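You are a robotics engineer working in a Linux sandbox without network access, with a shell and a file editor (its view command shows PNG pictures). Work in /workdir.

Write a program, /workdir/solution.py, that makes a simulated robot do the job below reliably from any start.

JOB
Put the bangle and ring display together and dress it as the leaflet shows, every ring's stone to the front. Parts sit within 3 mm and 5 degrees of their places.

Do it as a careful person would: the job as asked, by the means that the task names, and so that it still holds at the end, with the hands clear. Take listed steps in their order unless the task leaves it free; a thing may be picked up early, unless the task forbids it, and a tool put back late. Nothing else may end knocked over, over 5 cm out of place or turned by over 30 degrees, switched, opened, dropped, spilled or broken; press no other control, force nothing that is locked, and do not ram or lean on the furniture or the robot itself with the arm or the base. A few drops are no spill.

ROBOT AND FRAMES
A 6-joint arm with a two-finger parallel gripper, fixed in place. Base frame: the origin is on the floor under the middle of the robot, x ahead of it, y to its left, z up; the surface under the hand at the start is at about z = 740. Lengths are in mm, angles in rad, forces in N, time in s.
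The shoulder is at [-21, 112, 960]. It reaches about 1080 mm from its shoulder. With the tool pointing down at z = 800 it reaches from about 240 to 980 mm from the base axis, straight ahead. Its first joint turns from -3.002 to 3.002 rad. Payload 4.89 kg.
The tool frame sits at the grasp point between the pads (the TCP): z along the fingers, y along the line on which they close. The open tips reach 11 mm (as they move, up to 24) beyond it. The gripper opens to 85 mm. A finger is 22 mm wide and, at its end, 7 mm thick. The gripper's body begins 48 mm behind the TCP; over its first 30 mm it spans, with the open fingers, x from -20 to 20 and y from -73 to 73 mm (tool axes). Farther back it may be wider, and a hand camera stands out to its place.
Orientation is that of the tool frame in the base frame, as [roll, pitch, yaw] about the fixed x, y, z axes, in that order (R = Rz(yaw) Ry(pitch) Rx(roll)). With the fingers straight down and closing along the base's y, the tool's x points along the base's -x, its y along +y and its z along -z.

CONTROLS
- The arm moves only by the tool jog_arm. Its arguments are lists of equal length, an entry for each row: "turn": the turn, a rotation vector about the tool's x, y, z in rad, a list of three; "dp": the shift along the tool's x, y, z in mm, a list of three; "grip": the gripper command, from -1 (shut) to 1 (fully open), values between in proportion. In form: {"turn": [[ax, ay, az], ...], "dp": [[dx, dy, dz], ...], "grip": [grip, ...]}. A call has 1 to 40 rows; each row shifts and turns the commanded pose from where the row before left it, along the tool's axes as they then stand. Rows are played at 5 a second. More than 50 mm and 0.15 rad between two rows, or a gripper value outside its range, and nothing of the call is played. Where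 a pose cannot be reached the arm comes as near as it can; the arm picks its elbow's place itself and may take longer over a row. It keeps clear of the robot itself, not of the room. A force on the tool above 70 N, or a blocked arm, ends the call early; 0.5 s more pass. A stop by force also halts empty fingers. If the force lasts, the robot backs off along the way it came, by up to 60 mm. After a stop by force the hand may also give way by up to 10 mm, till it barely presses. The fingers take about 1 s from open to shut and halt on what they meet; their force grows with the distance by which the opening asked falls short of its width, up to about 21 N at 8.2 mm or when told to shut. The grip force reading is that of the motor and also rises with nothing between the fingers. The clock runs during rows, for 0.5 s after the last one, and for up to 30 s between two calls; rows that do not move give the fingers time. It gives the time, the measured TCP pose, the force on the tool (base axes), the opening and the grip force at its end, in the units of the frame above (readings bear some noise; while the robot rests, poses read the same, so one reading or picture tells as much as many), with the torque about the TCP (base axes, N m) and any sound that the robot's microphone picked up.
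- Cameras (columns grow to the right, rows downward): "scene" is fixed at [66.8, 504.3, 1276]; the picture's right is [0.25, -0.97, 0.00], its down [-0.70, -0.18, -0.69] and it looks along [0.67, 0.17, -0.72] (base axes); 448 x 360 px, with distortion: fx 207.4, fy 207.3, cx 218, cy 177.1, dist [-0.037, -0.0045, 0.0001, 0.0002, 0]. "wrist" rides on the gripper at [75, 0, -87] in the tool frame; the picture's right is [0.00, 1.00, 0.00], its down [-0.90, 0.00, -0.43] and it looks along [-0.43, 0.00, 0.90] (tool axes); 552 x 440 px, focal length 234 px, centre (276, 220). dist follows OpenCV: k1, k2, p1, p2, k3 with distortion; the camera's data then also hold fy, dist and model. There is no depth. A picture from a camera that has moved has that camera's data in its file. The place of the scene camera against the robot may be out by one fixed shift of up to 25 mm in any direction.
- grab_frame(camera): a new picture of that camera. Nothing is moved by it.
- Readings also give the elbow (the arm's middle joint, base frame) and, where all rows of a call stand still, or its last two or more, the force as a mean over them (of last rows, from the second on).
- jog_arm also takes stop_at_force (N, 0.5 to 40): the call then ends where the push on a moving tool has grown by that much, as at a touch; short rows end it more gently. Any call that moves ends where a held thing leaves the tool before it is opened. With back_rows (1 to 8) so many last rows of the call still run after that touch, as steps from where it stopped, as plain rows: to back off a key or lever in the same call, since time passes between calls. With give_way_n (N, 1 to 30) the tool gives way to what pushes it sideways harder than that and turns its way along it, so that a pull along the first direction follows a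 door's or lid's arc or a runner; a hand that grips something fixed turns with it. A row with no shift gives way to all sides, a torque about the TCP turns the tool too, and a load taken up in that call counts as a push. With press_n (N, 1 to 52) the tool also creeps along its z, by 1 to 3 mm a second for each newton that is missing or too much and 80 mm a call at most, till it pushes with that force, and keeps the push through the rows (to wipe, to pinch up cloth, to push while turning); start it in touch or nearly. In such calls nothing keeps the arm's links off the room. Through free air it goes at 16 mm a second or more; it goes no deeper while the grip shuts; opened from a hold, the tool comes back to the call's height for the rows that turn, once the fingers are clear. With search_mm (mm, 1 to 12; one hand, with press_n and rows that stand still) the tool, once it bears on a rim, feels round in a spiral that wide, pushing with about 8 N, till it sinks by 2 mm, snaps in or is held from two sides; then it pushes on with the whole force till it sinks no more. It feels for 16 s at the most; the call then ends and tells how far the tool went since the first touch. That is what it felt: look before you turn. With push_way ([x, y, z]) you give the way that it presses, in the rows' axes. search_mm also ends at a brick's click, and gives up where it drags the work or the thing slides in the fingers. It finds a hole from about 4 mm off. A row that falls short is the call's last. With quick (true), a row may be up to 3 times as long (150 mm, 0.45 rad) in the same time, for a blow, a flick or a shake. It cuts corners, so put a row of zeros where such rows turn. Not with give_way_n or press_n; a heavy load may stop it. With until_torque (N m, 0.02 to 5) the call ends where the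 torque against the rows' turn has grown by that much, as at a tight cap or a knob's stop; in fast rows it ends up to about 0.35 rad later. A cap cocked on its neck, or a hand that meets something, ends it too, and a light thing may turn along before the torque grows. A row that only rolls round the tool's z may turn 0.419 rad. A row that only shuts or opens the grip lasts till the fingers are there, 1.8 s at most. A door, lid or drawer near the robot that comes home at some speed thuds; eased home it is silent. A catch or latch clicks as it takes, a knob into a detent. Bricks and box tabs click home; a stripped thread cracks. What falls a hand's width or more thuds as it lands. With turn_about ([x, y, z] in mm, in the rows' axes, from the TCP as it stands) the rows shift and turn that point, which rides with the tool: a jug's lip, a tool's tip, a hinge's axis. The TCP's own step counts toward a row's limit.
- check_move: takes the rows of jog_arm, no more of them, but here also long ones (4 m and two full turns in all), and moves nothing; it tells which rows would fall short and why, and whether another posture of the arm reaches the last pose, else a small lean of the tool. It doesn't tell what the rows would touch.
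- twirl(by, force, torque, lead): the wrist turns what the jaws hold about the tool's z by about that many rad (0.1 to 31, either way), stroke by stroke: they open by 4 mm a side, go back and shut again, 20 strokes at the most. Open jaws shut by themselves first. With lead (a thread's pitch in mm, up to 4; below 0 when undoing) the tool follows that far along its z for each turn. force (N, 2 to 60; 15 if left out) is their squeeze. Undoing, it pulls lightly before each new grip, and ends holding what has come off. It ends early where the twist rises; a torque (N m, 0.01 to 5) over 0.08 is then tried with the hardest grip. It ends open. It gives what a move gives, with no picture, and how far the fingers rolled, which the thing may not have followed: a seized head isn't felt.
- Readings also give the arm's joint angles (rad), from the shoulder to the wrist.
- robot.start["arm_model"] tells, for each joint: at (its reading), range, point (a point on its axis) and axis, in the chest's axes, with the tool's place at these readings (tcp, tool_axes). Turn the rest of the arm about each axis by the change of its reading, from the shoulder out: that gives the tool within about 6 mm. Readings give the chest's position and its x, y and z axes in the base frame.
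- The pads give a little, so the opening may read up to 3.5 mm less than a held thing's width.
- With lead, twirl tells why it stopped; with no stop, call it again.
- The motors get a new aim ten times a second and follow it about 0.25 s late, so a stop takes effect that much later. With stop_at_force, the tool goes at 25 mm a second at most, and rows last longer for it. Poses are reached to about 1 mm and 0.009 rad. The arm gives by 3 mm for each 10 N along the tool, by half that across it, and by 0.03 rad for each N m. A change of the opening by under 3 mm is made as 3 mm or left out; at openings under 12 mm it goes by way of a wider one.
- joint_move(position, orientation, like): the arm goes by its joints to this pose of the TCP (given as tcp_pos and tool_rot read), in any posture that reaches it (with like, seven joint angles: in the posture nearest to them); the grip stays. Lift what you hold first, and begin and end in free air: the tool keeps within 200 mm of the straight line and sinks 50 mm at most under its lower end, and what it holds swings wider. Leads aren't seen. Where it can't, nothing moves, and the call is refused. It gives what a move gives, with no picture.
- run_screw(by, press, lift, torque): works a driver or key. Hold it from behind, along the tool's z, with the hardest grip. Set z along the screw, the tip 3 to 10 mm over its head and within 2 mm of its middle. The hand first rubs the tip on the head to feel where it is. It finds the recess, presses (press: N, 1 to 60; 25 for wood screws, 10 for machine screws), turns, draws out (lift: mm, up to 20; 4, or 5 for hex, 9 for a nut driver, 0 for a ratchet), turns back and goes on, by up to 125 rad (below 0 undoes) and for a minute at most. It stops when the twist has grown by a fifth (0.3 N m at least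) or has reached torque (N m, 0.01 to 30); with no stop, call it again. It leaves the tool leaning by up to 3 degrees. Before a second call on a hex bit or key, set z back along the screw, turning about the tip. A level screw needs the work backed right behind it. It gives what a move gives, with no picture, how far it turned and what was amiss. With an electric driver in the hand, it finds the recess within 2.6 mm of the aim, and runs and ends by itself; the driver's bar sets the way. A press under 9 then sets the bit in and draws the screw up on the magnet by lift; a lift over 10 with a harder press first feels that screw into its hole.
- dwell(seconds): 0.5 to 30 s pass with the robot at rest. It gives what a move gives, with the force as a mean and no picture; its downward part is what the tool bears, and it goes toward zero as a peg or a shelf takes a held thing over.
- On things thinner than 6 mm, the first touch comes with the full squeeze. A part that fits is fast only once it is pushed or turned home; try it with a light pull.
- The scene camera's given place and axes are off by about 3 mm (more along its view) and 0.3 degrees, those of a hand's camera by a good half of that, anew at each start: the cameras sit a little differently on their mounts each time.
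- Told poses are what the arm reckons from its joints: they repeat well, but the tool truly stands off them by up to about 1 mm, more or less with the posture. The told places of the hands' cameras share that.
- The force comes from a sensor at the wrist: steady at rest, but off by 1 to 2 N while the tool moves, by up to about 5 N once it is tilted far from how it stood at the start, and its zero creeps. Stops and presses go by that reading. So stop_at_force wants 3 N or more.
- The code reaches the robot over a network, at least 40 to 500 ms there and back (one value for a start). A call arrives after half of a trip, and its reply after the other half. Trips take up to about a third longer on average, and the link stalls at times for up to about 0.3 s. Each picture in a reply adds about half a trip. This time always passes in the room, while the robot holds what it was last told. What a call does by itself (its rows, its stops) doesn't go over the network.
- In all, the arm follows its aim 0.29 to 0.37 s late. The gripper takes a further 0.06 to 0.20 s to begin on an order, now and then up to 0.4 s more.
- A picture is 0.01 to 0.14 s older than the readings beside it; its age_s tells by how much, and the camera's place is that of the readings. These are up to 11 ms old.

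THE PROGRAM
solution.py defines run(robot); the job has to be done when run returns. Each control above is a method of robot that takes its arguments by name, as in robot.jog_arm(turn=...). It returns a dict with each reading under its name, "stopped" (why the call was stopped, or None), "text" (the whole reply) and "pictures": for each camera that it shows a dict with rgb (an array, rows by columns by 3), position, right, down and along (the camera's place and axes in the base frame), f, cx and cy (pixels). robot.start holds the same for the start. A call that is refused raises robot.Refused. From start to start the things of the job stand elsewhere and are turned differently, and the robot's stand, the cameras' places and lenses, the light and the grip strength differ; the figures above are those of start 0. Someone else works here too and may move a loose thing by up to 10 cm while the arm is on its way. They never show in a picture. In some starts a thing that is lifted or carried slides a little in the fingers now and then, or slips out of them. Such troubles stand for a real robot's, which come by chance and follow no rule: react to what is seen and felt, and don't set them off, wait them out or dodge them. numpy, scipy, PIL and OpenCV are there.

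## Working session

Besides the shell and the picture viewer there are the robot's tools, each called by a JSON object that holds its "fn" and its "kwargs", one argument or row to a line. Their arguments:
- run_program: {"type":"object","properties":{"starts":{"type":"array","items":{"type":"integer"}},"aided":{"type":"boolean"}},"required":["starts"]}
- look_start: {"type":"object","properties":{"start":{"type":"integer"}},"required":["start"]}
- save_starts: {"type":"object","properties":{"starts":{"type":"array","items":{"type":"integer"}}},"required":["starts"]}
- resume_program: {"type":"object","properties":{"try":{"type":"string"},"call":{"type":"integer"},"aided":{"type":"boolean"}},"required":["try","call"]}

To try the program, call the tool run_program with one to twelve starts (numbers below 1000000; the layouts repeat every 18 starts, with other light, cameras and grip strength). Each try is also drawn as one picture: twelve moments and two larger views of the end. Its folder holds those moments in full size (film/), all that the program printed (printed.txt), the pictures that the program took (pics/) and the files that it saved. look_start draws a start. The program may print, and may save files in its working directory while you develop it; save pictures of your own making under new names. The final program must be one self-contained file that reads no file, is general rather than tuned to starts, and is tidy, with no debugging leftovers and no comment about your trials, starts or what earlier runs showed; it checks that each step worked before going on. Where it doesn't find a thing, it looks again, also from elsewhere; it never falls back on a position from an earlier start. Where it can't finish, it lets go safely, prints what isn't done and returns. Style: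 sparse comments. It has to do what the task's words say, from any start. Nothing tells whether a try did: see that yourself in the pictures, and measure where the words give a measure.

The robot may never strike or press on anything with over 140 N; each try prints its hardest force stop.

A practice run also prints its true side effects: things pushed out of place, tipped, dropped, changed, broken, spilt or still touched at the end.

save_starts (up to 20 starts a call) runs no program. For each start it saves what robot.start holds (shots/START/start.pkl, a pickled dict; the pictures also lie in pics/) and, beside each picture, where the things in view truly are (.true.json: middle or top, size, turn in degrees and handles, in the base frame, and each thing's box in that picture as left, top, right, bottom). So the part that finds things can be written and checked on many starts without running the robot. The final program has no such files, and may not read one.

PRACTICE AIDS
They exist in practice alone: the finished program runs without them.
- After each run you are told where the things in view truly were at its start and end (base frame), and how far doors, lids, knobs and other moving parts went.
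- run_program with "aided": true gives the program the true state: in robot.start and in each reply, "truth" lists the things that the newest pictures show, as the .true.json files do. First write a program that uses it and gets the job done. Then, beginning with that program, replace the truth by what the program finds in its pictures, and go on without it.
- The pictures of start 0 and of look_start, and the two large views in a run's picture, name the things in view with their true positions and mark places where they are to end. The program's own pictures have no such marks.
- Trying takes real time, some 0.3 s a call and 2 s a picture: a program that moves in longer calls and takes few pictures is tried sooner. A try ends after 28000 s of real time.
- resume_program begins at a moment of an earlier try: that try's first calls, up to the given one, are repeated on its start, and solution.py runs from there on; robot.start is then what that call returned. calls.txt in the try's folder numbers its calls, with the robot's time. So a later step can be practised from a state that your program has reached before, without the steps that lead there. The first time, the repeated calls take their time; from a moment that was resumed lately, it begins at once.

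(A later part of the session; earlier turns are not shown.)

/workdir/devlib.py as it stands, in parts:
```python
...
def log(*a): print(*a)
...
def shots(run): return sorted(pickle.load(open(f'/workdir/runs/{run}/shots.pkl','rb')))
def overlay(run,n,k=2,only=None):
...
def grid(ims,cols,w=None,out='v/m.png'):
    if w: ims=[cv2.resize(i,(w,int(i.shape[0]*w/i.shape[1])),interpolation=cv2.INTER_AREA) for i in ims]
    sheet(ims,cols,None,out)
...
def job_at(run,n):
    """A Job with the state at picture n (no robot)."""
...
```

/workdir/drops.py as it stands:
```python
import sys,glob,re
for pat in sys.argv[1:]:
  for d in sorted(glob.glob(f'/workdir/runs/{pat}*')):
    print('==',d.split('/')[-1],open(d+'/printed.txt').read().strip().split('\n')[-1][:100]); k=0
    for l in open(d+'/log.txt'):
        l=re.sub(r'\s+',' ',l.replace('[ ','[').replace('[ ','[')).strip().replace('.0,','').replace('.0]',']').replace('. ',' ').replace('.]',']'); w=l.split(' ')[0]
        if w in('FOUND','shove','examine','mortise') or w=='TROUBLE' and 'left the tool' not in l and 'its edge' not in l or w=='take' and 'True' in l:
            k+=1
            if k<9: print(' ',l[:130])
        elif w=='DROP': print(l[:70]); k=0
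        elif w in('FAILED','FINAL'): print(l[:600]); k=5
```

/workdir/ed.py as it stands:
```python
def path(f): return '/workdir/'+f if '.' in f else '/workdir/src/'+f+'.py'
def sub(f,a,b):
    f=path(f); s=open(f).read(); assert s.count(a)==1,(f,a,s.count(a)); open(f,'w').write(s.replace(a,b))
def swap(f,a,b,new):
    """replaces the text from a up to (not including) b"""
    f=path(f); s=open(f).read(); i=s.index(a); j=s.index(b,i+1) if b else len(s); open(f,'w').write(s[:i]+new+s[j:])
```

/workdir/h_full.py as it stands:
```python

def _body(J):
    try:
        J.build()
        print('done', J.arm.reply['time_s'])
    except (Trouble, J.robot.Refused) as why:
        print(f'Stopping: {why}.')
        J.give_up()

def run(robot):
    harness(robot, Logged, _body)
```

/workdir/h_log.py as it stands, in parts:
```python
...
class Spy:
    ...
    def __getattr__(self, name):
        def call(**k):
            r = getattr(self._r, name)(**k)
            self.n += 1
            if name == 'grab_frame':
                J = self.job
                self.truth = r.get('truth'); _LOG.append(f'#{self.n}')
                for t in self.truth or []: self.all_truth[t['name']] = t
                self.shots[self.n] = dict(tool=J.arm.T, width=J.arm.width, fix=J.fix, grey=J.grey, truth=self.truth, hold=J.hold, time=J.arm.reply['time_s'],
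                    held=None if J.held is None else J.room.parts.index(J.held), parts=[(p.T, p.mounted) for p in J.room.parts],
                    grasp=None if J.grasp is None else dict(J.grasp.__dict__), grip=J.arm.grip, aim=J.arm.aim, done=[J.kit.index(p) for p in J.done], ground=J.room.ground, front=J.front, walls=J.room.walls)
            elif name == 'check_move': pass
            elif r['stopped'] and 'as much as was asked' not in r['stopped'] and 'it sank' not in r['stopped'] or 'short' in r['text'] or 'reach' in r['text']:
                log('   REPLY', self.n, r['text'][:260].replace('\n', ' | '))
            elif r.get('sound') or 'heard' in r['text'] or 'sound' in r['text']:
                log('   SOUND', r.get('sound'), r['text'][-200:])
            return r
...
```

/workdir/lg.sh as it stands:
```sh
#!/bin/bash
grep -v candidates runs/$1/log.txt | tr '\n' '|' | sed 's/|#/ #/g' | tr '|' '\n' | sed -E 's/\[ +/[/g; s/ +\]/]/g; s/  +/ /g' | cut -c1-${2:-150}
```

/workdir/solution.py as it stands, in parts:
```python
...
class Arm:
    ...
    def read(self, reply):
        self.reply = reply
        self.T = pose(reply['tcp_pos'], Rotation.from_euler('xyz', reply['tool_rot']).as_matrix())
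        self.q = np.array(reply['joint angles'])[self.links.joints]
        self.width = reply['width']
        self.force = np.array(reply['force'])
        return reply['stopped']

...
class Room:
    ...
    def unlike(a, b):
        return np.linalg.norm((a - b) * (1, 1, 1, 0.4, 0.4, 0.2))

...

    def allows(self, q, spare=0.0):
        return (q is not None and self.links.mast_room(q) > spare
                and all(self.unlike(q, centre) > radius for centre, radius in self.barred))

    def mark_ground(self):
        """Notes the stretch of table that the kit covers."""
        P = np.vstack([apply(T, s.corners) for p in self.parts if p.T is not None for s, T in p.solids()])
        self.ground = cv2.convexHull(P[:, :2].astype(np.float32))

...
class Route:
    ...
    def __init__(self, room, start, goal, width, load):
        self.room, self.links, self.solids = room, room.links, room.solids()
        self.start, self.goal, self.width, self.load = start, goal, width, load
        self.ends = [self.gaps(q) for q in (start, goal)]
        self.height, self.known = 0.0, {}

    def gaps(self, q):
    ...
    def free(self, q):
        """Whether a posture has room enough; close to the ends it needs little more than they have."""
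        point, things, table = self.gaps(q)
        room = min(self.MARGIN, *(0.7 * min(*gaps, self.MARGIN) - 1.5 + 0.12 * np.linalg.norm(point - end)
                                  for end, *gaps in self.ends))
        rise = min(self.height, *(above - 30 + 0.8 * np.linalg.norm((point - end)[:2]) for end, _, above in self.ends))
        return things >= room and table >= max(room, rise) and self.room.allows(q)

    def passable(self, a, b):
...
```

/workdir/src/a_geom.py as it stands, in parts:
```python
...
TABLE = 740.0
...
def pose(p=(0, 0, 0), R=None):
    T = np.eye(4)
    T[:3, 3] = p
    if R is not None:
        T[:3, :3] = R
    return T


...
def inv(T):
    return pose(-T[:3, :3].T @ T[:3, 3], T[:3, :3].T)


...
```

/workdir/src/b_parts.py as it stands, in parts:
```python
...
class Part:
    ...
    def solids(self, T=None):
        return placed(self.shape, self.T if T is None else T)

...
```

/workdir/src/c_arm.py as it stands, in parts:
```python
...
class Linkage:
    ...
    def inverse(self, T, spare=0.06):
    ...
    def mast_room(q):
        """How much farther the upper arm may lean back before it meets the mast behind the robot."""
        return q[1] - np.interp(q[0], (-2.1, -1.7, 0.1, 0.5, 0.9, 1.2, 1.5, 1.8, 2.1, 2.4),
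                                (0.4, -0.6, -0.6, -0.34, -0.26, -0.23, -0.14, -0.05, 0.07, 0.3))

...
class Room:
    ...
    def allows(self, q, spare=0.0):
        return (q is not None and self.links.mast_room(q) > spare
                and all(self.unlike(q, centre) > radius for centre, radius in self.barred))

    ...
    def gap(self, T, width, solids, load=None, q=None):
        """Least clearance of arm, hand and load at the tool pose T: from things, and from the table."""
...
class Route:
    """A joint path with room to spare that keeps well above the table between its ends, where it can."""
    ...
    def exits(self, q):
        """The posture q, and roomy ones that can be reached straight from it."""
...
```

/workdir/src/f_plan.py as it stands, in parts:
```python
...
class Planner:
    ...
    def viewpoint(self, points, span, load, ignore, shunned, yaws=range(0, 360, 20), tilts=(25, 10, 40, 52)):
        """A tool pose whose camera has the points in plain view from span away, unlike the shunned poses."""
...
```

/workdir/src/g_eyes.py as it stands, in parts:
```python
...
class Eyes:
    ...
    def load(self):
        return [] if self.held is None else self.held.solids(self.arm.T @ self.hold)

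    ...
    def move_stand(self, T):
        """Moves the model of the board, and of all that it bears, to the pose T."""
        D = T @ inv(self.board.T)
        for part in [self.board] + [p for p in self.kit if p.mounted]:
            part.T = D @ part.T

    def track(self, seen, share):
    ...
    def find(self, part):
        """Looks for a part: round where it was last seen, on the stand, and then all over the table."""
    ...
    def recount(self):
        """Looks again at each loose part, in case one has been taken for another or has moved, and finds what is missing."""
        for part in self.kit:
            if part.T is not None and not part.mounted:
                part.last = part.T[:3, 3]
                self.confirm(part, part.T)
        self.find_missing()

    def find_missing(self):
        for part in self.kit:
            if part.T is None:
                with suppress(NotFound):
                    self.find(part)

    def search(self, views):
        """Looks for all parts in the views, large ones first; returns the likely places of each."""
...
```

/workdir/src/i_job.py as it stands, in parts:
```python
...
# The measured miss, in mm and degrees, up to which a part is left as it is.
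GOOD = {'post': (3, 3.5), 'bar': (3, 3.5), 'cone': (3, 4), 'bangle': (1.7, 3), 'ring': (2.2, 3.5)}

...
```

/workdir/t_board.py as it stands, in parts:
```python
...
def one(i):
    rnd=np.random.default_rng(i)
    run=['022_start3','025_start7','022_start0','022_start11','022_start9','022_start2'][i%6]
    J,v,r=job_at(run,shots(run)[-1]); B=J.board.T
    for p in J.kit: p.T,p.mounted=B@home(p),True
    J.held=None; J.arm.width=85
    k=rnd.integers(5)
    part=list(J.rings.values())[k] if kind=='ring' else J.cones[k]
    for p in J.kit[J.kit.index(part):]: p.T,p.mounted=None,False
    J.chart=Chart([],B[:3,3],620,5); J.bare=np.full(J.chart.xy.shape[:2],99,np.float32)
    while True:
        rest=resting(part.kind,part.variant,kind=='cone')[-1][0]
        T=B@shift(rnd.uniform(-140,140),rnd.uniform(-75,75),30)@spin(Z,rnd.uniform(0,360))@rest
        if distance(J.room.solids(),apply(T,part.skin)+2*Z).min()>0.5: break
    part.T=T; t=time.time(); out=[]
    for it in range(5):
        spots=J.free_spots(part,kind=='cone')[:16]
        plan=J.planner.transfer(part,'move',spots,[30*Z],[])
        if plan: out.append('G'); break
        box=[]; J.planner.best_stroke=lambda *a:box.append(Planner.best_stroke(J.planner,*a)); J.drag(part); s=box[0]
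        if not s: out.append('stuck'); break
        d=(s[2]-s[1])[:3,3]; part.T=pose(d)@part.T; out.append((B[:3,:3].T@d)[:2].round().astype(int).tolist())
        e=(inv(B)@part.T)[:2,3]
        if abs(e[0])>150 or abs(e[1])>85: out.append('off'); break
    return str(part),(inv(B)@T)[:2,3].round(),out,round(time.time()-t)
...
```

```bash
cd /workdir && sed -i "s/resting(part.kind,part.variant,kind=='cone')\[-1\]\[0\]/resting(part.kind,part.variant,kind=='cone')[0]/" t_board.py; ./lg.sh 029_start6 110 | grep -E "(MISS|TRUE) .*(bangle|bar|post)" | paste - - | sed -E 's/#[0-9]+//g; s/TRUE \w+( bangle)?/T/' | cut -c1-130; cat > t_acc.py <<'E'
import re,glob,sys,numpy as np,collections
G=collections.defaultdict(list)
for pat in sys.argv[1:]:
  for d in sorted(glob.glob(f'runs/{pat}*')):
    try: L=[l for l in open(d+'/log.txt') if l.startswith('FINAL')]
    except OSError: continue
    if not L: continue
    R={}
    for i,(k,v) in enumerate(re.findall(r'(\w{3})\(([^)]*)\)',L[0])): R.setdefault(k,[]).append([float(x) for x in re.findall(r'-?\d+\.?\d*',v)])
    if 'bab' not in R or np.linalg.norm(R['bab'][0][:3])>4: continue
    ref=R['bab'][0][0]; b=[round(R[k][0][0]-ref,1) for k in ('grb','gib','reb','blb') if k in R and abs(R[k][0][0])<9 and abs(R[k][0][2])<9]
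    r=[(round(float(np.linalg.norm(R[k][0][:3])),1),int(min(abs(R[k][0][3]),180-abs(R[k][0][3]))),int(min(R[k][0][4],180-R[k][0][4]))) for k in ('orr','blr','pur','grr','pir') if k in R and np.linalg.norm(R[k][0][:3])<9]
    print(d[5:],'bangles',*b,'rings',*['%.1f/%d/%d'%x for x in r])
E
python t_acc.py 02
```

```text
 MISS post [-0.16 0.4 0.13] 0.4 0.6	 T [-0.98 0.65 0.] -179.9 0
 MISS bar [0.71 0.36 1.02] 1.0 0.4	 T [-0.75 0.92 0.] 179.1 0
 MISS gilt bangle [-48.74 -0.04 0.01] 48.7 7.6	 T [-51.41 1.09 -2.5] 99.1 88
 MISS gilt bangle [-1.33 -0.05 -0.05] 1.3 0.6	 T [-3.33 0.36 0.5] 90.1 90
 MISS red bangle [44.41 -0.21 0.01] 44.4 1.3	 T [43.54 0.13 -0.5] -92.9 90
 MISS red bangle [-0.42 -0.29 -0.07] 0.5 1.6	 T [-1.73 -0.59 0.5] -89.9 90
 MISS green bangle [-1.38 0.01 0.05] 1.4 1.3	 T [-5.56 2.46 -2.5] 93.1 88
 MISS blue bangle [14.69 0.19 0.11] 14.7 0.4	 T [13.96 -0.78 0.5] -89.9 90
 MISS blue bangle [-0.23 -0.14 0.07] 0.3 0.4	 T [-1.57 0.87 0.5] -90.9 90
020_start1 bangles 1.5 -0.4 -0.3 0.6 rings 0.5/0/2 0.5/2/1 0.8/0/0 1.2/1/1
020_start11 bangles 1.2 0.7 -0.1 -0.6 rings 2.9/5/14
020_start14 bangles 0.0 -0.5 0.6 0.5 rings 1.6/1/3 1.1/0/0 0.7/1/0 0.7/0/1
020_start6 bangles 1.5 0.3 1.1 -0.1 rings 0.5/0/1 1.0/1/1 0.9/0/2 1.3/2/3
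020_start8 bangles -1.3 -0.4 -0.9 -1.5 rings 0.5/1/0 0.9/0/3 1.1/1/0 0.6/0/0
020_start9 bangles -0.7 -0.5 -0.2 0.0 rings
021_start11 bangles 1.2 -0.7 0.6 0.8 rings
021_start15 bangles 0.1 -1.1 0.5 -0.1 rings 1.0/0/2 0.5/1/1 0.8/1/2 0.5/1/1
021_start16 bangles -0.7 -0.4 -0.5 -0.5 rings 0.4/0/0 0.7/1/2 0.7/0/2 1.3/0/1
021_start17 bangles 0.0 1.0 1.0 0.0 rings 1.5/0/3 1.1/2/4 1.0/3/2 1.1/2/1
021_start9 bangles -5.4 0.6 0.1 rings
022_start0 bangles -0.7 0.9 -0.2 0.7 rings 0.7/0/1 1.1/1/2 0.7/1/3 1.2/0/3
022_start11 bangles 0.6 0.8 -0.7 0.9 rings 1.8/2/1 1.8/1/2 0.8/2/2 1.0/1/1
022_start2 bangles 0.6 0.4 0.2 0.0 rings 0.2/1/0 1.3/1/2 0.5/0/0 0.9/0/2
022_start3 bangles 1.5 -1.2 1.1 1.3 rings 0.8/1/1 0.6/0/2 0.4/1/5 0.9/0/3
022_start9 bangles 2.1 0.9 1.9 0.7 rings 1.4/1/0 0.7/0/0 0.9/0/3 0.6/0/0
023_start3 bangles 1.5 -1.2 1.1 1.3 rings 0.8/0/1 0.6/1/2
025_start10 bangles 0.0 -0.6 -0.1 rings 0.6/1/1 1.2/1/2
025_start7 bangles 0.8 -0.5 0.5 -0.7 rings 1.1/2/1 1.6/2/0
026_start1 bangles rings
027_start3 bangles 0.8 -1.9 0.4 0.6 rings 0.8/0/3 0.6/2/3
028_start12 bangles rings
028_start13 bangles rings
029_start1 bangles 1.5 -0.5 0.4 -0.2 rings 0.8/0/1 0.6/2/2 1.1/2/0 0.9/1/1
029_start6 bangles -2.0 -1.9 -0.3 -0.1 rings
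```

```bash
cd /workdir && sed -i "s/'bangle': (1.7, 3)/'bangle': (1.4, 3)/" src/i_job.py && timeout 500 python t_plan.py 3 6 && (cat src/*.py h_log.py h_full.py h_drop.py; echo "SEED=4; KINDS=('post','bar','cone','ring','bangle'); LATEST=22; TIMES=1; STOP=None") > solution.py && python -c "import ast;ast.parse(open('solution.py').read())" && tail -1 solution.py
```

```text
3 ok robot 833 cpu 24 [] 2 [det 6 1.1s] [det 6 1.1s] [det 6 1.3s] [det 6 1.3s]
6 ok robot 862 cpu 36 ['RELOC blue ring'] 0 [det 6 0.8s] [det 6 0.9s] [det 6 1.1s] [det 6 1.4s] [det 6 1.3s] [det 6 1.2s]
SEED=4; KINDS=('post','bar','cone','ring','bangle'); LATEST=22; TIMES=1; STOP=None
```

{"fn": "run_program", "kwargs": {
  "starts": [14,5],
  "aided": true
}}

```text
start 14: the program ran to its end; ended at 824 s after 327 calls; force stops 0; side effects: green bangle was dropped, not set down; show post was dropped, not set down; gold bangle was dropped, not set down; red bangle was dropped, not set down; picture: runs/030_start14/film.png
truly, at the start (base frame, mm): display board middle [429.0, 465.0, 761.0], turned -116.0 degrees; square post middle [309.0, 729.0, 754.0], turned 38.0 degrees; bangle bar middle [408.0, 906.0, 763.0], turned -37.0 degrees; jade bangle middle [809.0, 484.0, 747.0], turned -65.0 degrees; gilt bangle middle [806.0, 292.0, 747.0], turned -55.0 degrees; carnelian bangle middle [875.0, 393.0, 747.0], turned -64.0 degrees; lapis bangle middle [653.0, 417.0, 747.0], turned -43.0 degrees; short ring cone middle [657.0, 676.0, 766.0], turned -76.0 degrees; orange enamel ring middle [637.0, 194.0, 744.0], turned 6.0 degrees; medium ring cone middle [302.0, 621.0, 774.0], turned -117.0 degrees; blue enamel ring middle [507.0, 285.0, 744.0], turned -93.0 degrees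; tall ring cone middle [264.0, 544.0, 782.0], turned 153.0 degrees; purple enamel ring middle [690.0, 490.0, 744.0], turned -107.0 degrees; medium ring cone middle [172.0, 613.0, 774.0], turned 68.0 degrees; green enamel ring middle [642.0, 306.0, 744.0], turned -68.0 degrees; short ring cone middle [508.0, 713.0, 766.0], turned 58.0 degrees
truly, at the end (base frame, mm): display board middle [429.0, 465.0, 761.0], turned -116.0 degrees; square post middle [473.0, 443.0, 830.0], turned 64.0 degrees; bangle bar middle [473.0, 443.0, 913.0], turned -116.0 degrees; jade bangle middle [834.0, 54.0, 747.0], turned -4.0 degrees; gilt bangle middle [497.0, 492.0, 903.0], turned 154.0 degrees; carnelian bangle middle [449.0, 394.0, 902.0], turned -26.0 degrees; lapis bangle middle [653.0, 417.0, 747.0], turned -43.0 degrees; short ring cone middle [657.0, 676.0, 766.0], turned -76.0 degrees; orange enamel ring middle [637.0, 194.0, 744.0], turned 6.0 degrees; medium ring cone middle [302.0, 621.0, 774.0], turned -117.0 degrees; blue enamel ring middle [507.0, 285.0, 744.0], turned -93.0 degrees; tall ring cone middle [264.0, 544.0, 782.0], turned 153.0 degrees; purple enamel ring middle [690.0, 490.0, 744.0], turned -107.0 degrees; medium ring cone middle [172.0, 613.0, 774.0], turned 68.0 degrees; green enamel ring middle [642.0, 306.0, 744.0], turned -68.0 degrees; short ring cone middle [508.0, 713.0, 766.0], turned 58.0 degrees
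Stopping: there is no free way for the arm.

start 5: the program ran to its end; ended at 18984 s after 7478 calls; force stops 0; side effects: stone bead was pushed out of place; picture: runs/030_start5/film.png
truly, at the start (base frame, mm): display board middle [292.0, 414.0, 761.0], turned 56.0 degrees; square post middle [119.0, 717.0, 754.0], turned 65.0 degrees; bangle bar middle [471.0, 692.0, 763.0], turned 12.0 degrees; jade bangle middle [644.0, 455.0, 747.0], turned -60.0 degrees; gilt bangle middle [608.0, 277.0, 747.0], turned -132.0 degrees; carnelian bangle middle [728.0, 304.0, 747.0], turned -66.0 degrees; lapis bangle middle [562.0, 377.0, 747.0], turned -45.0 degrees; short ring cone middle [72.0, 477.0, 766.0], turned 166.0 degrees; orange enamel ring middle [494.0, 98.0, 744.0], turned -9.0 degrees; medium ring cone middle [115.0, 554.0, 774.0], turned 52.0 degrees; blue enamel ring middle [435.0, 261.0, 744.0], turned -46.0 degrees; tall ring cone middle [53.0, 681.0, 782.0], turned 45.0 degrees; purple enamel ring middle [482.0, 398.0, 744.0], turned 27.0 degrees; medium ring cone middle [246.0, 581.0, 774.0], turned 107.0 degrees; green enamel ring middle [499.0, 336.0, 744.0], turned -156.0 degrees; short ring cone middle [194.0, 527.0, 766.0], turned 20.0 degrees
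truly, at the end (base frame, mm): display board middle [292.0, 414.0, 761.0], turned 56.0 degrees; bangle bar middle [251.0, 442.0, 913.0], turned 55.0 degrees; jade bangle middle [196.0, 362.0, 903.0], turned 146.0 degrees; gilt bangle middle [220.0, 397.0, 903.0], turned -35.0 degrees; carnelian bangle middle [282.0, 486.0, 903.0], turned -34.0 degrees; lapis bangle middle [306.0, 521.0, 903.0], turned -35.0 degrees; short ring cone middle [396.0, 479.0, 796.0], turned -145.0 degrees; orange enamel ring middle [272.0, 292.0, 804.0], turned -124.0 degrees; medium ring cone middle [364.0, 433.0, 804.0], turned 115.0 degrees; blue enamel ring middle [435.0, 261.0, 744.0], turned -46.0 degrees; tall ring cone middle [332.0, 387.0, 812.0], turned -31.0 degrees; purple enamel ring middle [511.0, 387.0, 744.0], turned 16.0 degrees; medium ring cone middle [300.0, 341.0, 804.0], turned -27.0 degrees; green enamel ring middle [499.0, 336.0, 744.0], turned -156.0 degrees; short ring cone middle [269.0, 295.0, 796.0], turned 167.0 degrees; pink enamel ring middle [466.0, 190.0, 744.0], turned -54.0 degrees
done 18984.2
```

```bash
cd /workdir && python drops.py 030_start14 | cut -c1-125 | grep -v FINAL | tail -32
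```

```text
  TROUBLE green bangle there is no free way for the arm
  FOUND green bangle dt 0 true ([834 54 747], 0) est None call 325
  TROUBLE green bangle there is no free way for the arm
  FOUND green bangle dt 0 true ([834 54 747], 0) est None call 325
  TROUBLE green bangle there is no free way for the arm
  FOUND green bangle dt 0 true ([834 54 747], 0) est None call 325
  TROUBLE green bangle there is no free way for the arm
FAILED the green bangle could not be put in its place call 325
  TROUBLE blue bangle there is no free way for the arm
  TROUBLE blue bangle there is no free way for the arm
  TROUBLE blue bangle there is no free way for the arm
FAILED the blue bangle could not be put in its place call 325
  TROUBLE short cone there is no free way for the arm
  TROUBLE short cone there is no free way for the arm
  TROUBLE short cone there is no free way for the arm
FAILED the short cone could not be put in its place call 326
  TROUBLE medium cone there is no free way for the arm
  TROUBLE medium cone there is no free way for the arm
  TROUBLE medium cone there is no free way for the arm
FAILED the medium cone could not be put in its place call 326
  TROUBLE tall cone there is no free way for the arm
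  TROUBLE tall cone there is no free way for the arm
  TROUBLE tall cone there is no free way for the arm
FAILED the tall cone could not be put in its place call 326
  TROUBLE medium cone there is no free way for the arm
  TROUBLE medium cone there is no free way for the arm
  TROUBLE medium cone there is no free way for the arm
FAILED the medium cone could not be put in its place call 326
  TROUBLE short cone there is no free way for the arm
  TROUBLE short cone there is no free way for the arm
  TROUBLE short cone there is no free way for the arm
FAILED the short cone could not be put in its place call 326
```

```bash
cd /workdir && python drops.py 030_start5 | cut -c1-115 | grep -v FINAL | awk '/^DROP.*ring/{f=1} f || /TROUBLE|FAILED/' | head -44
```

```text
DROP orange ring 13 19 [285 287 870] call 808
  FOUND orange ring dt 16 true ([330 263 744], 180) est (([330., 264., 744]), 0, False) call 820
  TROUBLE orange ring the orange ring is not seen on the stand
  examine orange ring 0.2 0.52 [-320.31 642.31 781.88] [-0.37 0.91 -0.12] []
  examine orange ring 0.43 0.52 [-111.74 429.88 769.56] [0.49 0.86 -0.03] []
  FOUND orange ring dt 198 true ([272 292 804], 174) est None call 955
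  TROUBLE orange ring the orange ring was not found
  examine orange ring 0.18 0.52 [-322.91 634.04 772.12] [-0.81 0.49 -0.31] []
  examine orange ring 0.5 0.52 [-91.64 405.56 755.01] [0.12 0.93 -0.34] []
FAILED the orange ring could not be put in its place call 1937
  examine blue ring 0.51 0.52 [437.49 262.95 738.27] [-0.14 -0.04 -0.98] []
  examine blue ring 0.34 0.52 [310.71 574.38 762.28] [0.36 0.92 0.12] ['board']
  examine blue ring 0.27 0.52 [252.61 395.53 790.48] [-0.01 0.74 0.67] []
FAILED the blue ring could not be put in its place call 3030
  examine purple ring 0.52 0.52 [509.77 392.89 741.91] [-0.03 0.59 -0.81] []
  examine purple ring 0.42 0.52 [-21.87 907.23 756.11] [0.16 0.48 0.86] []
  FOUND purple ring dt 206 true ([511 387 744], 0) est None call 3110
FAILED the purple ring could not be put in its place call 4102
  examine green ring 0.52 0.52 [501.3 329.68 739.98] [-0.16 0.49 -0.86] []
  examine green ring 0.35 0.52 [73.65 270.82 750.88] [-0 0.99 0.07] []
  FOUND green ring dt 144 true ([499 336 744], 0) est (([501., 330., 748]), 90, False) call 4161
FAILED the green ring could not be put in its place call 5620
  examine pink ring 0.49 0.52 [468.49 193.84 739.19] [0.3 0.16 -0.94] []
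  FOUND pink ring dt 160 true None est None call 5687
  TROUBLE pink ring the pink ring was not found
FAILED the pink ring could not be put in its place call 7476
```

```bash
cd /workdir; ./lg.sh 030_start5 100 | grep -a -E "sight .* ring|TRUE .*ring|MISS .*ring|hold .*ring|^pick .*ring|seated|^FIND .*ring|calibrate" | head -42; ./lg.sh 019_start5 100 | grep -a -E "sight .* ring" | head -8
```

```text
calibrate [-0.02 -0.59 -0.14 0.64 1.61 -3.04 -0.3 -0.02 0.17] [0.43 -0.18 -0.04] #23 #25 #27 #29 #31
 sight orange ring 0.81 [0.25 -1.39 0.] [0. 0. -1.21] #37
 sight blue ring 0.86 [0.73 -1.35 0.] [0. 0. -2.32] #39
 sight purple ring 0.77 [0.72 -0.16 0.] [0. 0. -0.] #41
 sight green ring 0.79 [0.84 -0.4 0.] [0. 0. 1.88] #43
 sight pink ring 0.73 [0.44 -1.68 0.] [0. 0. -3.02]
pick orange ring 21.9 tilt 10 10 #798
 sight orange ring 0.75 [-0.7 0.74 0.] [0. 0. 0.41] #800
 sight orange ring 0.78 [-0.23 -0.11 0.] [0. 0. 0.37]
 hold orange ring w 23.1 0 [0.8 0.73] [0.13 0.43 0.08] [-0.12 0. -0.68]
FIND orange ring [269.09 294.42 844.45] #814 #817 #820
 sight orange ring 0.86 [0.47 0.87 0.] [0. 0. 2.29]
pick orange ring 14.5 tilt 10 10 #824
 sight orange ring 0.8 [-0.51 -0.16 0.] [0. 0. -0.77] #826
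 sight orange ring 0.79 [0.46 -0.11 0.] [0. 0. 1.39]
 hold orange ring w 24.4 0 [0.74 0.75] [0.5 0.43 0.31] [0.49 0. 2.76]
 hold orange ring w 24.4 0 [0.89 0.9] [0.7 0.88 0.44] [0.78 -0. 4.44]
 seated stopped in row 12: the force on the tool changed by as much as was asked; the commanded pose
 sight orange ring 0.78 [-0.15 -0.51 -0.98] [0.75 -1.05 -6.2]
 MISS orange ring [-0.6 -0.3 -1.68] 1.2 6.3
 TRUE orange ring [0.24 -0.32 -0.] 176.4 179 #846
 sight orange ring 0.63 [-0.65 -0.58 -1.73] [-1.28 -3.78 2.11]
 MISS orange ring [-1.75 -0.49 -3.42] 3.7 6.3
 TRUE orange ring [0.01 -0.36 -0.01] 176.2 179
pick orange ring 20.4 tilt 7 10 #850
 sight orange ring 0.79 [0.72 -0.91 -0.01] [1.24 0.1 1.17] #852
 sight orange ring 0.74 [0.48 -0.08 -0.02] [-1.29 -0.04 0.1]
 hold orange ring w 23.1 0 [0.78 0.86] [-0.17 0.83 -0.1] [0.29 0. 1.63]
 hold orange ring w 23.1 0 [0.79 0.8] [-0.19 0.54 -0.12] [0.12 -0. 0.68]
 seated stopped in row 12: the force on the tool changed by as much as was asked; the commanded pose
 TRUE orange ring [-1.52 -2.2 -0.03] -179.8 174 #872
 TRUE orange ring [-1.52 -2.2 -0.03] -179.8 174 #875 #877
 TRUE orange ring [-4.23 -6.72 -0.16] 178.7 174 #882
 TRUE orange ring [-4.23 -6.72 -0.16] 178.7 174
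FIND orange ring [270.17 288.35 804.3] #885 #888
 sight orange ring 0.23 [0.07 0. 0.6] [1.28 -2.14 162.44]
 sight orange ring 0.27 [-0.14 0.06 -1.74] [-0.6 -0.05 -39.77]
 sight orange ring 0.1 [-2.72 3.32 0.] [71.13 149.02 -3.13] #947
 sight orange ring 0.09 [-2.59 1.91 0.] [-129.27 -38.95 -1.45] #949
 sight orange ring 0.05 [-12.62 3.56 0.] [-34.15 115.45 11.95]
 sight blue ring 0.52 [1.26 -1.27 0.] [0. 0. -23.3] #960
 sight purple ring 0.13 [9.86 -5.78 0.] [0. 0. 44.99] #962
 sight orange ring 0.83 [-0.96 -1.29 0.] [0. 0. -0.58] #33
 sight blue ring 0.81 [-0.98 -0.93 0.] [0. 0. -0.71] #35
 sight purple ring 0.86 [0.4 -0.88 0.] [0. 0. 0.4] #37
 sight green ring 0.38 [-3.95 2.05 0.] [0. 0. 75.47] #39
 sight green ring 0.78 [0.81 -0.08 0.] [0. 0. -0.4] #41
 sight pink ring 0.79 [-0.22 -0.77 0.] [0. 0. -0.06]
 sight orange ring 0.72 [-0.06 -0.21 0.] [0. 0. 0.35] #409
 sight orange ring 0.8 [-0.37 0.1 0.] [0. 0. 0.53]
```

```bash
cd /workdir && ./lg.sh 030_start5 130 | awk '/#85[2-9]/{f=1} /#885/{exit} f' | grep -a -v HELD | cut -c1-130 | tail -24; python - <<'E'
from devlib import *
run='030_start5'; ns=[n for n in shots(run) if 840<n<=962]; print(ns[:14])
pick=[846,872,875,882,960,962]
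grid([overlay(run,n,1) for n in pick],3,w=440)
E
```

```text
 sight orange ring 0.79 [0.72 -0.91 -0.01] [1.24 0.1 1.17] #852
 sight orange ring 0.74 [0.48 -0.08 -0.02] [-1.29 -0.04 0.1]
 at [-0.2 0.88 0.54] [0. -0.3 0.4]
 shut 23.1 38.6 [0.3 0.4 0.5] #857
 hold orange ring w 23.1 0 [0.78 0.86] [-0.17 0.83 -0.1] [0.29 0. 1.63]
 hold orange ring w 23.1 0 [0.79 0.8] [-0.19 0.54 -0.12] [0.12 -0. 0.68]
 align 0.83 [-1.19 1.58 -1.38] [-0.94]
 seated stopped in row 12: the force on the tool changed by as much as was asked; the commanded pose now lies on the row's line, a
 released 0.08 0.79 #869
 align 0.38 [-1.94 4.79 -2.29] [-2.26]
 TRUE orange ring [-1.52 -2.2 -0.03] -179.8 174 #872
 align 0.38 [-1.94 4.79 -2.29] [-2.26]
 align 0.42 [0.34 1.9 -0.97] [-0.04]
 TRUE orange ring [-1.52 -2.2 -0.03] -179.8 174 #875 #877
 stand [0.48 0.71 0.6 0.48 0.54 0.08] [-0.22 -1.7] [-0.64] #879
 align 0.02 [3.28 -15.81 1.23] [-0.02]
 TRUE orange ring [-4.23 -6.72 -0.16] 178.7 174 #882
 align 0.02 [3.28 -15.81 1.23] [-0.02]
 align 0.05 [6.28 -15.08 0.07] [-0.06]
 TRUE orange ring [-4.23 -6.72 -0.16] 178.7 174
TROUBLE orange ring the orange ring is not seen on the stand
[841, 843, 846, 850, 852, 857, 860, 866, 869, 872, 875, 877, 879, 882]
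```

View /workdir/v/m.png

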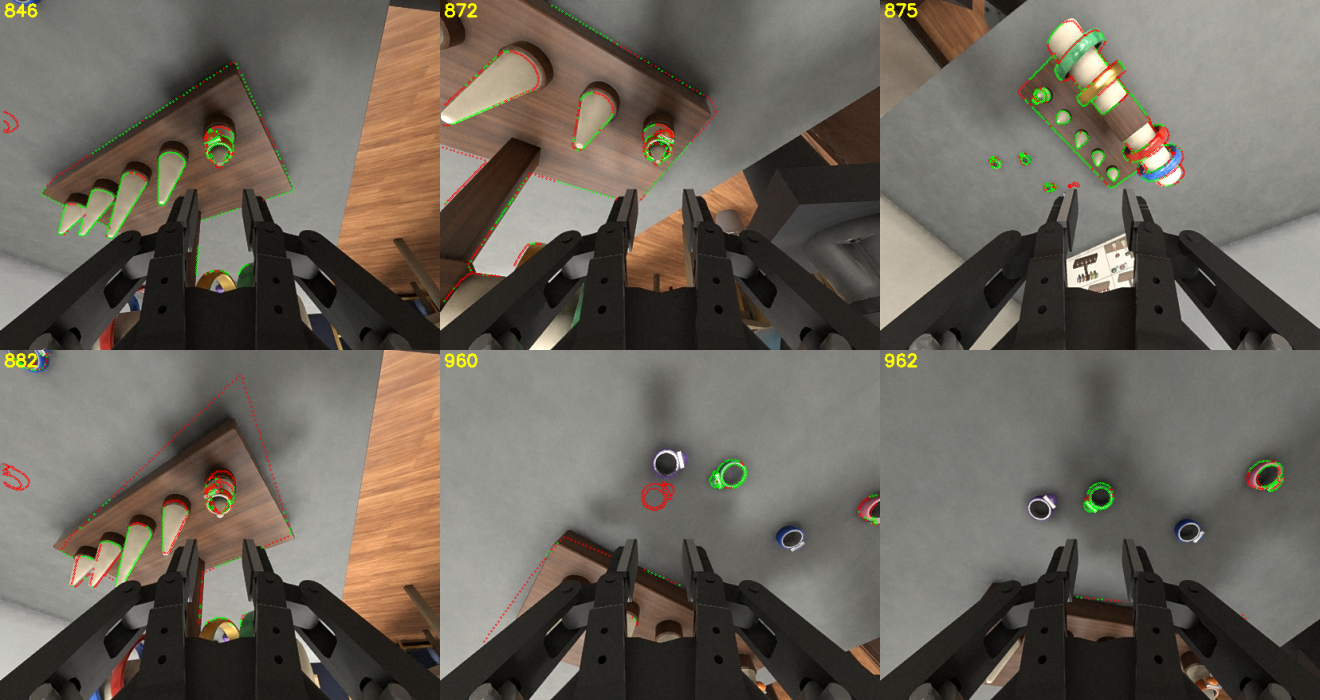

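```bash
cd /workdir && PYTHONPATH=. python - <<'E'
import pickle,numpy as np
S=pickle.load(open('runs/030_start5/shots.pkl','rb'))
print([(n,'%.0e'%np.abs(S[n]['parts'][1][0][:3,:3].T@S[n]['parts'][1][0][:3,:3]-np.eye(3)).max()) for n in sorted(S)[30:330:40]])
from ed import *
sub('a_geom',"    return pose(-T[:3, :3].T @ T[:3, 3], T[:3, :3].T)","    return np.linalg.inv(T)")
sub('g_eyes',"""        for part in [self.board] + [p for p in self.kit if p.mounted]:
            part.T = D @ part.T
""","""        self.board.T = T
        for part in self.kit:
            if part.mounted:
                part.T = D @ part.T
""")
sub('g_eyes',"""    def find_missing(self):
        for part in self.kit:""","""    def find_missing(self, parts):
        for part in parts:""")
s=open('src/g_eyes.py').read().replace("self.find_missing()","self.find_missing(self.kit)"); open('src/g_eyes.py','w').write(s)
sub('i_job',"""                    self.find(part)
                    self.find_missing()
""","""                    known = [p for p in self.kit if p.T is not None]
                    self.find(part)
                    self.find_missing(known)
""")
E
./lg.sh 030_start14 150 | awk '/^DROP green/{f=1} f' | grep -a -v HELD | cut -c1-170 | head -16
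```

```text
[(77, '2e-16'), (221, '1e-13'), (356, '7e-12'), (490, '4e-09'), (622, '2e-07'), (751, '1e-05'), (888, '8e-02'), (979, '8e-02')]
DROP green bangle 21 31 [455. 274. 1031.] call 321
TROUBLE green bangle the arm was stopped: the held thing left the tool #325
 released 0.0 0.0
FIND green bangle [419.55 271.95 1011.07]
FOUND green bangle dt 0 true ([834.0, 54.0, 747.0], 0) est None call 325
TROUBLE green bangle there is no free way for the arm
FIND green bangle [419.55 271.95 1011.07]
FOUND green bangle dt 0 true ([834.0, 54.0, 747.0], 0) est None call 325
TROUBLE green bangle there is no free way for the arm
FIND green bangle [419.55 271.95 1011.07]
FOUND green bangle dt 0 true ([834.0, 54.0, 747.0], 0) est None call 325
TROUBLE green bangle there is no free way for the arm
FIND green bangle [419.55 271.95 1011.07]
FOUND green bangle dt 0 true ([834.0, 54.0, 747.0], 0) est None call 325
TROUBLE green bangle there is no free way for the arm
FIND green bangle [419.55 271.95 1011.07]
```

```bash
cd /workdir && cat > t_tmp.py <<'E'
from devlib import *
np.set_printoptions(suppress=True,precision=2,linewidth=200)
J,v,r=job_at('030_start14',325); p=J.bangles['green']; p.T=None; J.held=None
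a=J.arm; print(a.T[:3],a.q,a.width,'gap',J.room.gap(a.T,a.width,J.room.solids()),'allows',J.room.allows(a.q),a.links.mast_room(a.q))
print([(str(q),round(J.room.gap(a.T,a.width,q.solids())[0],1)) for q in J.room.parts if q.T is not None][:8], J.room.gap(a.T,a.width,[]))
c=np.array([419.55,271.95,TABLE])
T=J.planner.viewpoint(c[None],280,None,J.kit,[],tilts=(5,-3,46,15,25)); g=a.links.inverse(T,0); print(T[:3,3],g)
R=Route(J.room,a.q,g,a.width,None); print(R.ends); t=time.time(); print(R.find(),time.time()-t,len(R.exits(a.q)))
E
python t_tmp.py; grep -a -E "BARRED|REPLY" runs/030_start14/log.txt | tail -8 | cut -c1-150; tail -12 runs/030_start14/calls.txt | tr '\n' ';'
```

```text
[[  -0.23   -0.89    0.41  388.4 ]
 [  -0.73    0.43    0.53  229.6 ]
 [  -0.64   -0.18   -0.74 1060.2 ]] [-0.15 -0.66  2.48  2.23  0.95 -1.2 ] 85.2 gap (np.float64(54.0), np.float64(146.0)) allows False -0.05531081668421567
[('leaflet', np.float64(54.0)), ('board', np.float64(54.0)), ('post', np.float64(54.0)), ('bar', np.float64(54.0)), ('gilt bangle', np.float64(54.0)), ('red bangle', np.float64(54.0)), ('blue bangle', np.float64(54.0)), ('short cone', np.float64(54.0))] (np.float64(54.0), np.float64(146.0))
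[417.68 282.82 923.83] [ 0.42  0.05  2.11  2.14  1.66 -1.33]
[(array([ 388.4,  229.6, 1060.2]), np.float64(54.0), np.float64(146.0)), (array([417.68, 282.82, 923.83]), np.float64(28.701048264173146), np.float64(146.0))]
None 1.417952060699463 1
316 740.7 s jog_arm;317 743.1 s jog_arm;318 743.4 s grab_frame;319 745.7 s check_move;320 751.5 s jog_arm;321 754.0 s jog_arm;322 755.4 s jog_arm;323 758.0 s jog_arm;324 761.0 s jog_arm;325 761.3 s grab_frame;326 793.5 s jog_arm;327 823.7 s grab_frame;
```

```bash
cd /workdir && PYTHONPATH=. python - <<'E'
from ed import *
swap('c_arm',"    def allows(self","    def mark_ground",'''    def leeway(self, q):
        """How far a posture is from the mast and from those that are ruled out."""
        return min([self.links.mast_room(q)] + [self.unlike(q, centre) - radius for centre, radius in self.barred])

    def allows(self, q, spare=0.0):
        return q is not None and self.leeway(q) > spare

''')
sub('c_arm',"        self.height, self.known = 0.0, {}\n","        self.spare = min(room.leeway(start) - 0.02, 0.0)\n        self.height, self.known = 0.0, {}\n")
sub('c_arm',"and self.room.allows(q)\n","and self.room.allows(q, self.spare)\n")
E
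python t_tmp.py | tail -3 | cut -c1-250; time python t_plan.py 5 14 | cut -c1-200; cat src/*.py h_log.py h_full.py > solution.py; python -c "import ast;ast.parse(open('solution.py').read())"; tail -2 solution.py
```

```text
[417.68 282.82 923.83] [ 0.42  0.05  2.11  2.14  1.66 -1.33]
[(array([ 388.4,  229.6, 1060.2]), np.float64(54.0), np.float64(146.0)), (array([417.68, 282.82, 923.83]), np.float64(28.701048264173146), np.float64(146.0))]
[array([-0.15, -0.66,  2.48,  2.23,  0.95, -1.2 ]), array([ 0.42,  0.05,  2.11,  2.14,  1.66, -1.33])] 0.03328967094421387 8
gilt bangle: there is no free way for the arm
TROUBLE gilt bangle there is no free way for the arm
5 ok robot 927 cpu 43 ['RELOC gilt bangle'] 10 [det None 6.7s] [det None 6.3s] [det 6 1.3s] [det 6 1.3s] [det 6 1.5s] [det 4 0.9s] [det 5 1.4s]
14 ok robot 885 cpu 35 ['RELOC bar'] 10 [det 4 1.1s] [det 4 0.8s] [det 6 1.2s] [det 4 1.0s] [det 4 1.1s] [det 4 0.8s] [det 6 1.3s] [det 4 1.3s] [det 6 1.3s] [det 6 1.2s] [det 6 1.6s]
def run(robot):
    harness(robot, Logged, _body)
real	1m18.825s
user	1m17.752s
sys	0m0.068s
```

```bash
cd /workdir && PYTHONPATH=. python - <<'E'
from ed import *
sub('h_log.py',"            self.n += 1\n","            self.n += 1\n            if r.get('time_s', 0) > 2300 and not getattr(self.job, 'over', 0): self.job.over = 1; raise RuntimeError('time cap')\n")
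E
cat src/*.py h_log.py h_full.py > solution.py; python -c "import ast;ast.parse(open('solution.py').read())"; tail -2 solution.py
```

```text
def run(robot):
    harness(robot, Logged, _body)
```

{"fn": "run_program", "kwargs": {
  "starts": [22,25,26,30],
  "aided": true
}}

```text
start 22: the program ran to its end; ended at 1170 s after 563 calls; force stops 0; side effects: none; picture: runs/031_start22/film.png
truly, at the start (base frame, mm): display board middle [533.0, -547.0, 761.0], turned -132.0 degrees; square post middle [756.0, -402.0, 754.0], turned -76.0 degrees; bangle bar middle [916.0, -514.0, 763.0], turned 52.0 degrees; jade bangle middle [455.0, -792.0, 747.0], turned -122.0 degrees; gilt bangle middle [299.0, -816.0, 747.0], turned -124.0 degrees; carnelian bangle middle [403.0, -910.0, 747.0], turned -134.0 degrees; lapis bangle middle [364.0, -731.0, 747.0], turned -129.0 degrees; short ring cone middle [634.0, -286.0, 766.0], turned 98.0 degrees; orange enamel ring middle [196.0, -694.0, 744.0], turned -77.0 degrees; medium ring cone middle [425.0, -344.0, 774.0], turned -59.0 degrees; blue enamel ring middle [313.0, -577.0, 744.0], turned 164.0 degrees; tall ring cone middle [868.0, -245.0, 782.0], turned 64.0 degrees; purple enamel ring middle [582.0, -702.0, 744.0], turned 63.0 degrees; medium ring cone middle [738.0, -280.0, 774.0], turned -4.0 degrees; green enamel ring middle [290.0, -644.0, 744.0], turned -177.0 degrees; short ring cone middle [448.0, -418.0, 766.0], turned -99.0 degrees
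truly, at the end (base frame, mm): display board middle [533.0, -541.0, 761.0], turned -131.0 degrees; square post middle [570.0, -574.0, 830.0], turned -131.0 degrees; bangle bar middle [570.0, -573.0, 913.0], turned 49.0 degrees; jade bangle middle [633.0, -501.0, 902.0], turned -41.0 degrees; gilt bangle middle [606.0, -533.0, 902.0], turned 139.0 degrees; carnelian bangle middle [535.0, -614.0, 902.0], turned 139.0 degrees; lapis bangle middle [506.0, -648.0, 903.0], turned 139.0 degrees; short ring cone middle [422.0, -594.0, 796.0], turned -49.0 degrees; orange enamel ring middle [567.0, -423.0, 804.0], turned -131.0 degrees; medium ring cone middle [533.0, -467.0, 804.0], turned 155.0 degrees; blue enamel ring middle [530.0, -465.0, 811.0], turned -133.0 degrees; tall ring cone middle [496.0, -510.0, 812.0], turned 7.0 degrees; purple enamel ring middle [494.0, -507.0, 817.0], turned -131.0 degrees; medium ring cone middle [459.0, -551.0, 804.0], turned -121.0 degrees; green enamel ring middle [457.0, -549.0, 810.0], turned -133.0 degrees; short ring cone middle [570.0, -425.0, 796.0], turned -34.0 degrees
done 1169.2

start 25: the program ran to its end; ended at 1277 s after 638 calls; force stops 0; side effects: none; picture: runs/031_start25/film.png
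truly, at the start (base frame, mm): display board middle [289.0, 412.0, 761.0], turned 43.0 degrees; square post middle [227.0, 634.0, 754.0], turned 74.0 degrees; bangle bar middle [459.0, 721.0, 763.0], turned 24.0 degrees; jade bangle middle [649.0, 464.0, 747.0], turned -30.0 degrees; gilt bangle middle [667.0, 289.0, 747.0], turned 6.0 degrees; carnelian bangle middle [764.0, 351.0, 747.0], turned -44.0 degrees; lapis bangle middle [533.0, 412.0, 747.0], turned -46.0 degrees; short ring cone middle [-27.0, 652.0, 766.0], turned 63.0 degrees; orange enamel ring middle [461.0, 213.0, 744.0], turned 153.0 degrees; medium ring cone middle [185.0, 764.0, 774.0], turned -168.0 degrees; blue enamel ring middle [486.0, 487.0, 744.0], turned -100.0 degrees; tall ring cone middle [191.0, 522.0, 782.0], turned -20.0 degrees; purple enamel ring middle [544.0, 618.0, 744.0], turned 55.0 degrees; medium ring cone middle [253.0, 841.0, 774.0], turned 105.0 degrees; green enamel ring middle [404.0, 242.0, 744.0], turned -80.0 degrees; short ring cone middle [25.0, 769.0, 766.0], turned 64.0 degrees
truly, at the end (base frame, mm): display board middle [289.0, 412.0, 761.0], turned 43.0 degrees; square post middle [255.0, 449.0, 830.0], turned -47.0 degrees; bangle bar middle [255.0, 449.0, 913.0], turned -137.0 degrees; jade bangle middle [184.0, 382.0, 902.0], turned 133.0 degrees; gilt bangle middle [216.0, 412.0, 903.0], turned -47.0 degrees; carnelian bangle middle [294.0, 486.0, 903.0], turned 133.0 degrees; lapis bangle middle [325.0, 515.0, 903.0], turned 133.0 degrees; short ring cone middle [240.0, 301.0, 796.0], turned 178.0 degrees; orange enamel ring middle [243.0, 299.0, 804.0], turned 43.0 degrees; medium ring cone middle [281.0, 339.0, 804.0], turned 25.0 degrees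; blue enamel ring middle [284.0, 336.0, 811.0], turned 42.0 degrees; tall ring cone middle [322.0, 378.0, 812.0], turned -143.0 degrees; purple enamel ring middle [325.0, 375.0, 817.0], turned 43.0 degrees; medium ring cone middle [363.0, 415.0, 804.0], turned -76.0 degrees; green enamel ring middle [366.0, 413.0, 810.0], turned 42.0 degrees; short ring cone middle [405.0, 454.0, 796.0], turned 78.0 degrees
gilt bangle: there is no free way for the arm
gilt bangle: there is no free way for the arm
green bangle: there is no free way for the arm
short cone: the short cone is not where it was
short cone: the arm was stopped: stopped in row 13: the held thing left the tool; the commanded pose is now the measured one
done 1276.7

start 26: the program ran to its end; ended at 1156 s after 579 calls; force stops 0; side effects: none; picture: runs/031_start26/film.png
truly, at the start (base frame, mm): display board middle [500.0, 560.0, 761.0], turned 44.0 degrees; square post middle [331.0, 809.0, 754.0], turned 44.0 degrees; bangle bar middle [545.0, 897.0, 763.0], turned -27.0 degrees; jade bangle middle [704.0, 480.0, 747.0], turned -51.0 degrees; gilt bangle middle [757.0, 281.0, 747.0], turned -25.0 degrees; carnelian bangle middle [821.0, 370.0, 747.0], turned -38.0 degrees; lapis bangle middle [583.0, 425.0, 747.0], turned -56.0 degrees; short ring cone middle [279.0, 696.0, 766.0], turned 153.0 degrees; orange enamel ring middle [639.0, 359.0, 744.0], turned -42.0 degrees; medium ring cone middle [342.0, 711.0, 774.0], turned 40.0 degrees; blue enamel ring middle [512.0, 360.0, 744.0], turned -96.0 degrees; tall ring cone middle [390.0, 652.0, 782.0], turned 68.0 degrees; purple enamel ring middle [665.0, 546.0, 744.0], turned 28.0 degrees; medium ring cone middle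 [256.0, 550.0, 774.0], turned 94.0 degrees; green enamel ring middle [537.0, 251.0, 744.0], turned 24.0 degrees; short ring cone middle [153.0, 849.0, 766.0], turned -61.0 degrees
truly, at the end (base frame, mm): display board middle [500.0, 562.0, 761.0], turned 43.0 degrees; square post middle [465.0, 599.0, 830.0], turned 133.0 degrees; bangle bar middle [465.0, 599.0, 913.0], turned -137.0 degrees; jade bangle middle [394.0, 532.0, 903.0], turned 134.0 degrees; gilt bangle middle [426.0, 562.0, 902.0], turned -46.0 degrees; carnelian bangle middle [504.0, 636.0, 902.0], turned -47.0 degrees; lapis bangle middle [537.0, 667.0, 902.0], turned -47.0 degrees; short ring cone middle [452.0, 451.0, 796.0], turned 45.0 degrees; orange enamel ring middle [454.0, 448.0, 804.0], turned 43.0 degrees; medium ring cone middle [574.0, 566.0, 804.0], turned -117.0 degrees; blue enamel ring middle [495.0, 487.0, 810.0], turned 43.0 degrees; tall ring cone middle [533.0, 528.0, 812.0], turned -23.0 degrees; purple enamel ring middle [535.0, 525.0, 816.0], turned 42.0 degrees; medium ring cone middle [493.0, 489.0, 804.0], turned -5.0 degrees; green enamel ring middle [576.0, 564.0, 810.0], turned 43.0 degrees; short ring cone middle [615.0, 605.0, 796.0], turned -88.0 degrees
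medium cone: the arm was stopped: stopped in row 15: the held thing left the tool; the commanded pose is now the measured one
done 1155.3

start 30: the program ran to its end; ended at 1175 s after 564 calls; force stops 0; side effects: none; picture: runs/031_start30/film.png
truly, at the start (base frame, mm): display board middle [596.0, 527.0, 761.0], turned 136.0 degrees; square post middle [490.0, 821.0, 754.0], turned 11.0 degrees; bangle bar middle [691.0, 797.0, 763.0], turned -46.0 degrees; jade bangle middle [846.0, 480.0, 747.0], turned -52.0 degrees; gilt bangle middle [843.0, 303.0, 747.0], turned -41.0 degrees; carnelian bangle middle [916.0, 387.0, 747.0], turned -58.0 degrees; lapis bangle middle [765.0, 394.0, 747.0], turned -33.0 degrees; short ring cone middle [319.0, 558.0, 766.0], turned 150.0 degrees; orange enamel ring middle [806.0, 186.0, 744.0], turned -34.0 degrees; medium ring cone middle [268.0, 641.0, 774.0], turned 30.0 degrees; blue enamel ring middle [550.0, 311.0, 744.0], turned -70.0 degrees; tall ring cone middle [661.0, 730.0, 782.0], turned 118.0 degrees; purple enamel ring middle [760.0, 602.0, 744.0], turned 8.0 degrees; medium ring cone middle [421.0, 469.0, 774.0], turned -2.0 degrees; green enamel ring middle [605.0, 274.0, 744.0], turned -55.0 degrees; short ring cone middle [425.0, 700.0, 766.0], turned 11.0 degrees
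truly, at the end (base frame, mm): display board middle [596.0, 527.0, 761.0], turned 136.0 degrees; square post middle [562.0, 491.0, 830.0], turned -44.0 degrees; bangle bar middle [562.0, 491.0, 913.0], turned -44.0 degrees; jade bangle middle [631.0, 424.0, 902.0], turned -134.0 degrees; gilt bangle middle [600.0, 454.0, 902.0], turned -134.0 degrees; carnelian bangle middle [522.0, 529.0, 902.0], turned 46.0 degrees; lapis bangle middle [491.0, 559.0, 903.0], turned 47.0 degrees; short ring cone middle [549.0, 639.0, 796.0], turned 0.0 degrees; orange enamel ring middle [713.0, 487.0, 804.0], turned 136.0 degrees; medium ring cone middle [589.0, 600.0, 804.0], turned -134.0 degrees; blue enamel ring middle [672.0, 526.0, 811.0], turned 136.0 degrees; tall ring cone middle [630.0, 562.0, 812.0], turned -76.0 degrees; purple enamel ring middle [632.0, 564.0, 817.0], turned 136.0 degrees; medium ring cone middle [670.0, 523.0, 804.0], turned -151.0 degrees; green enamel ring middle [591.0, 603.0, 810.0], turned 137.0 degrees; short ring cone middle [711.0, 485.0, 796.0], turned 74.0 degrees
done 1175.0
```

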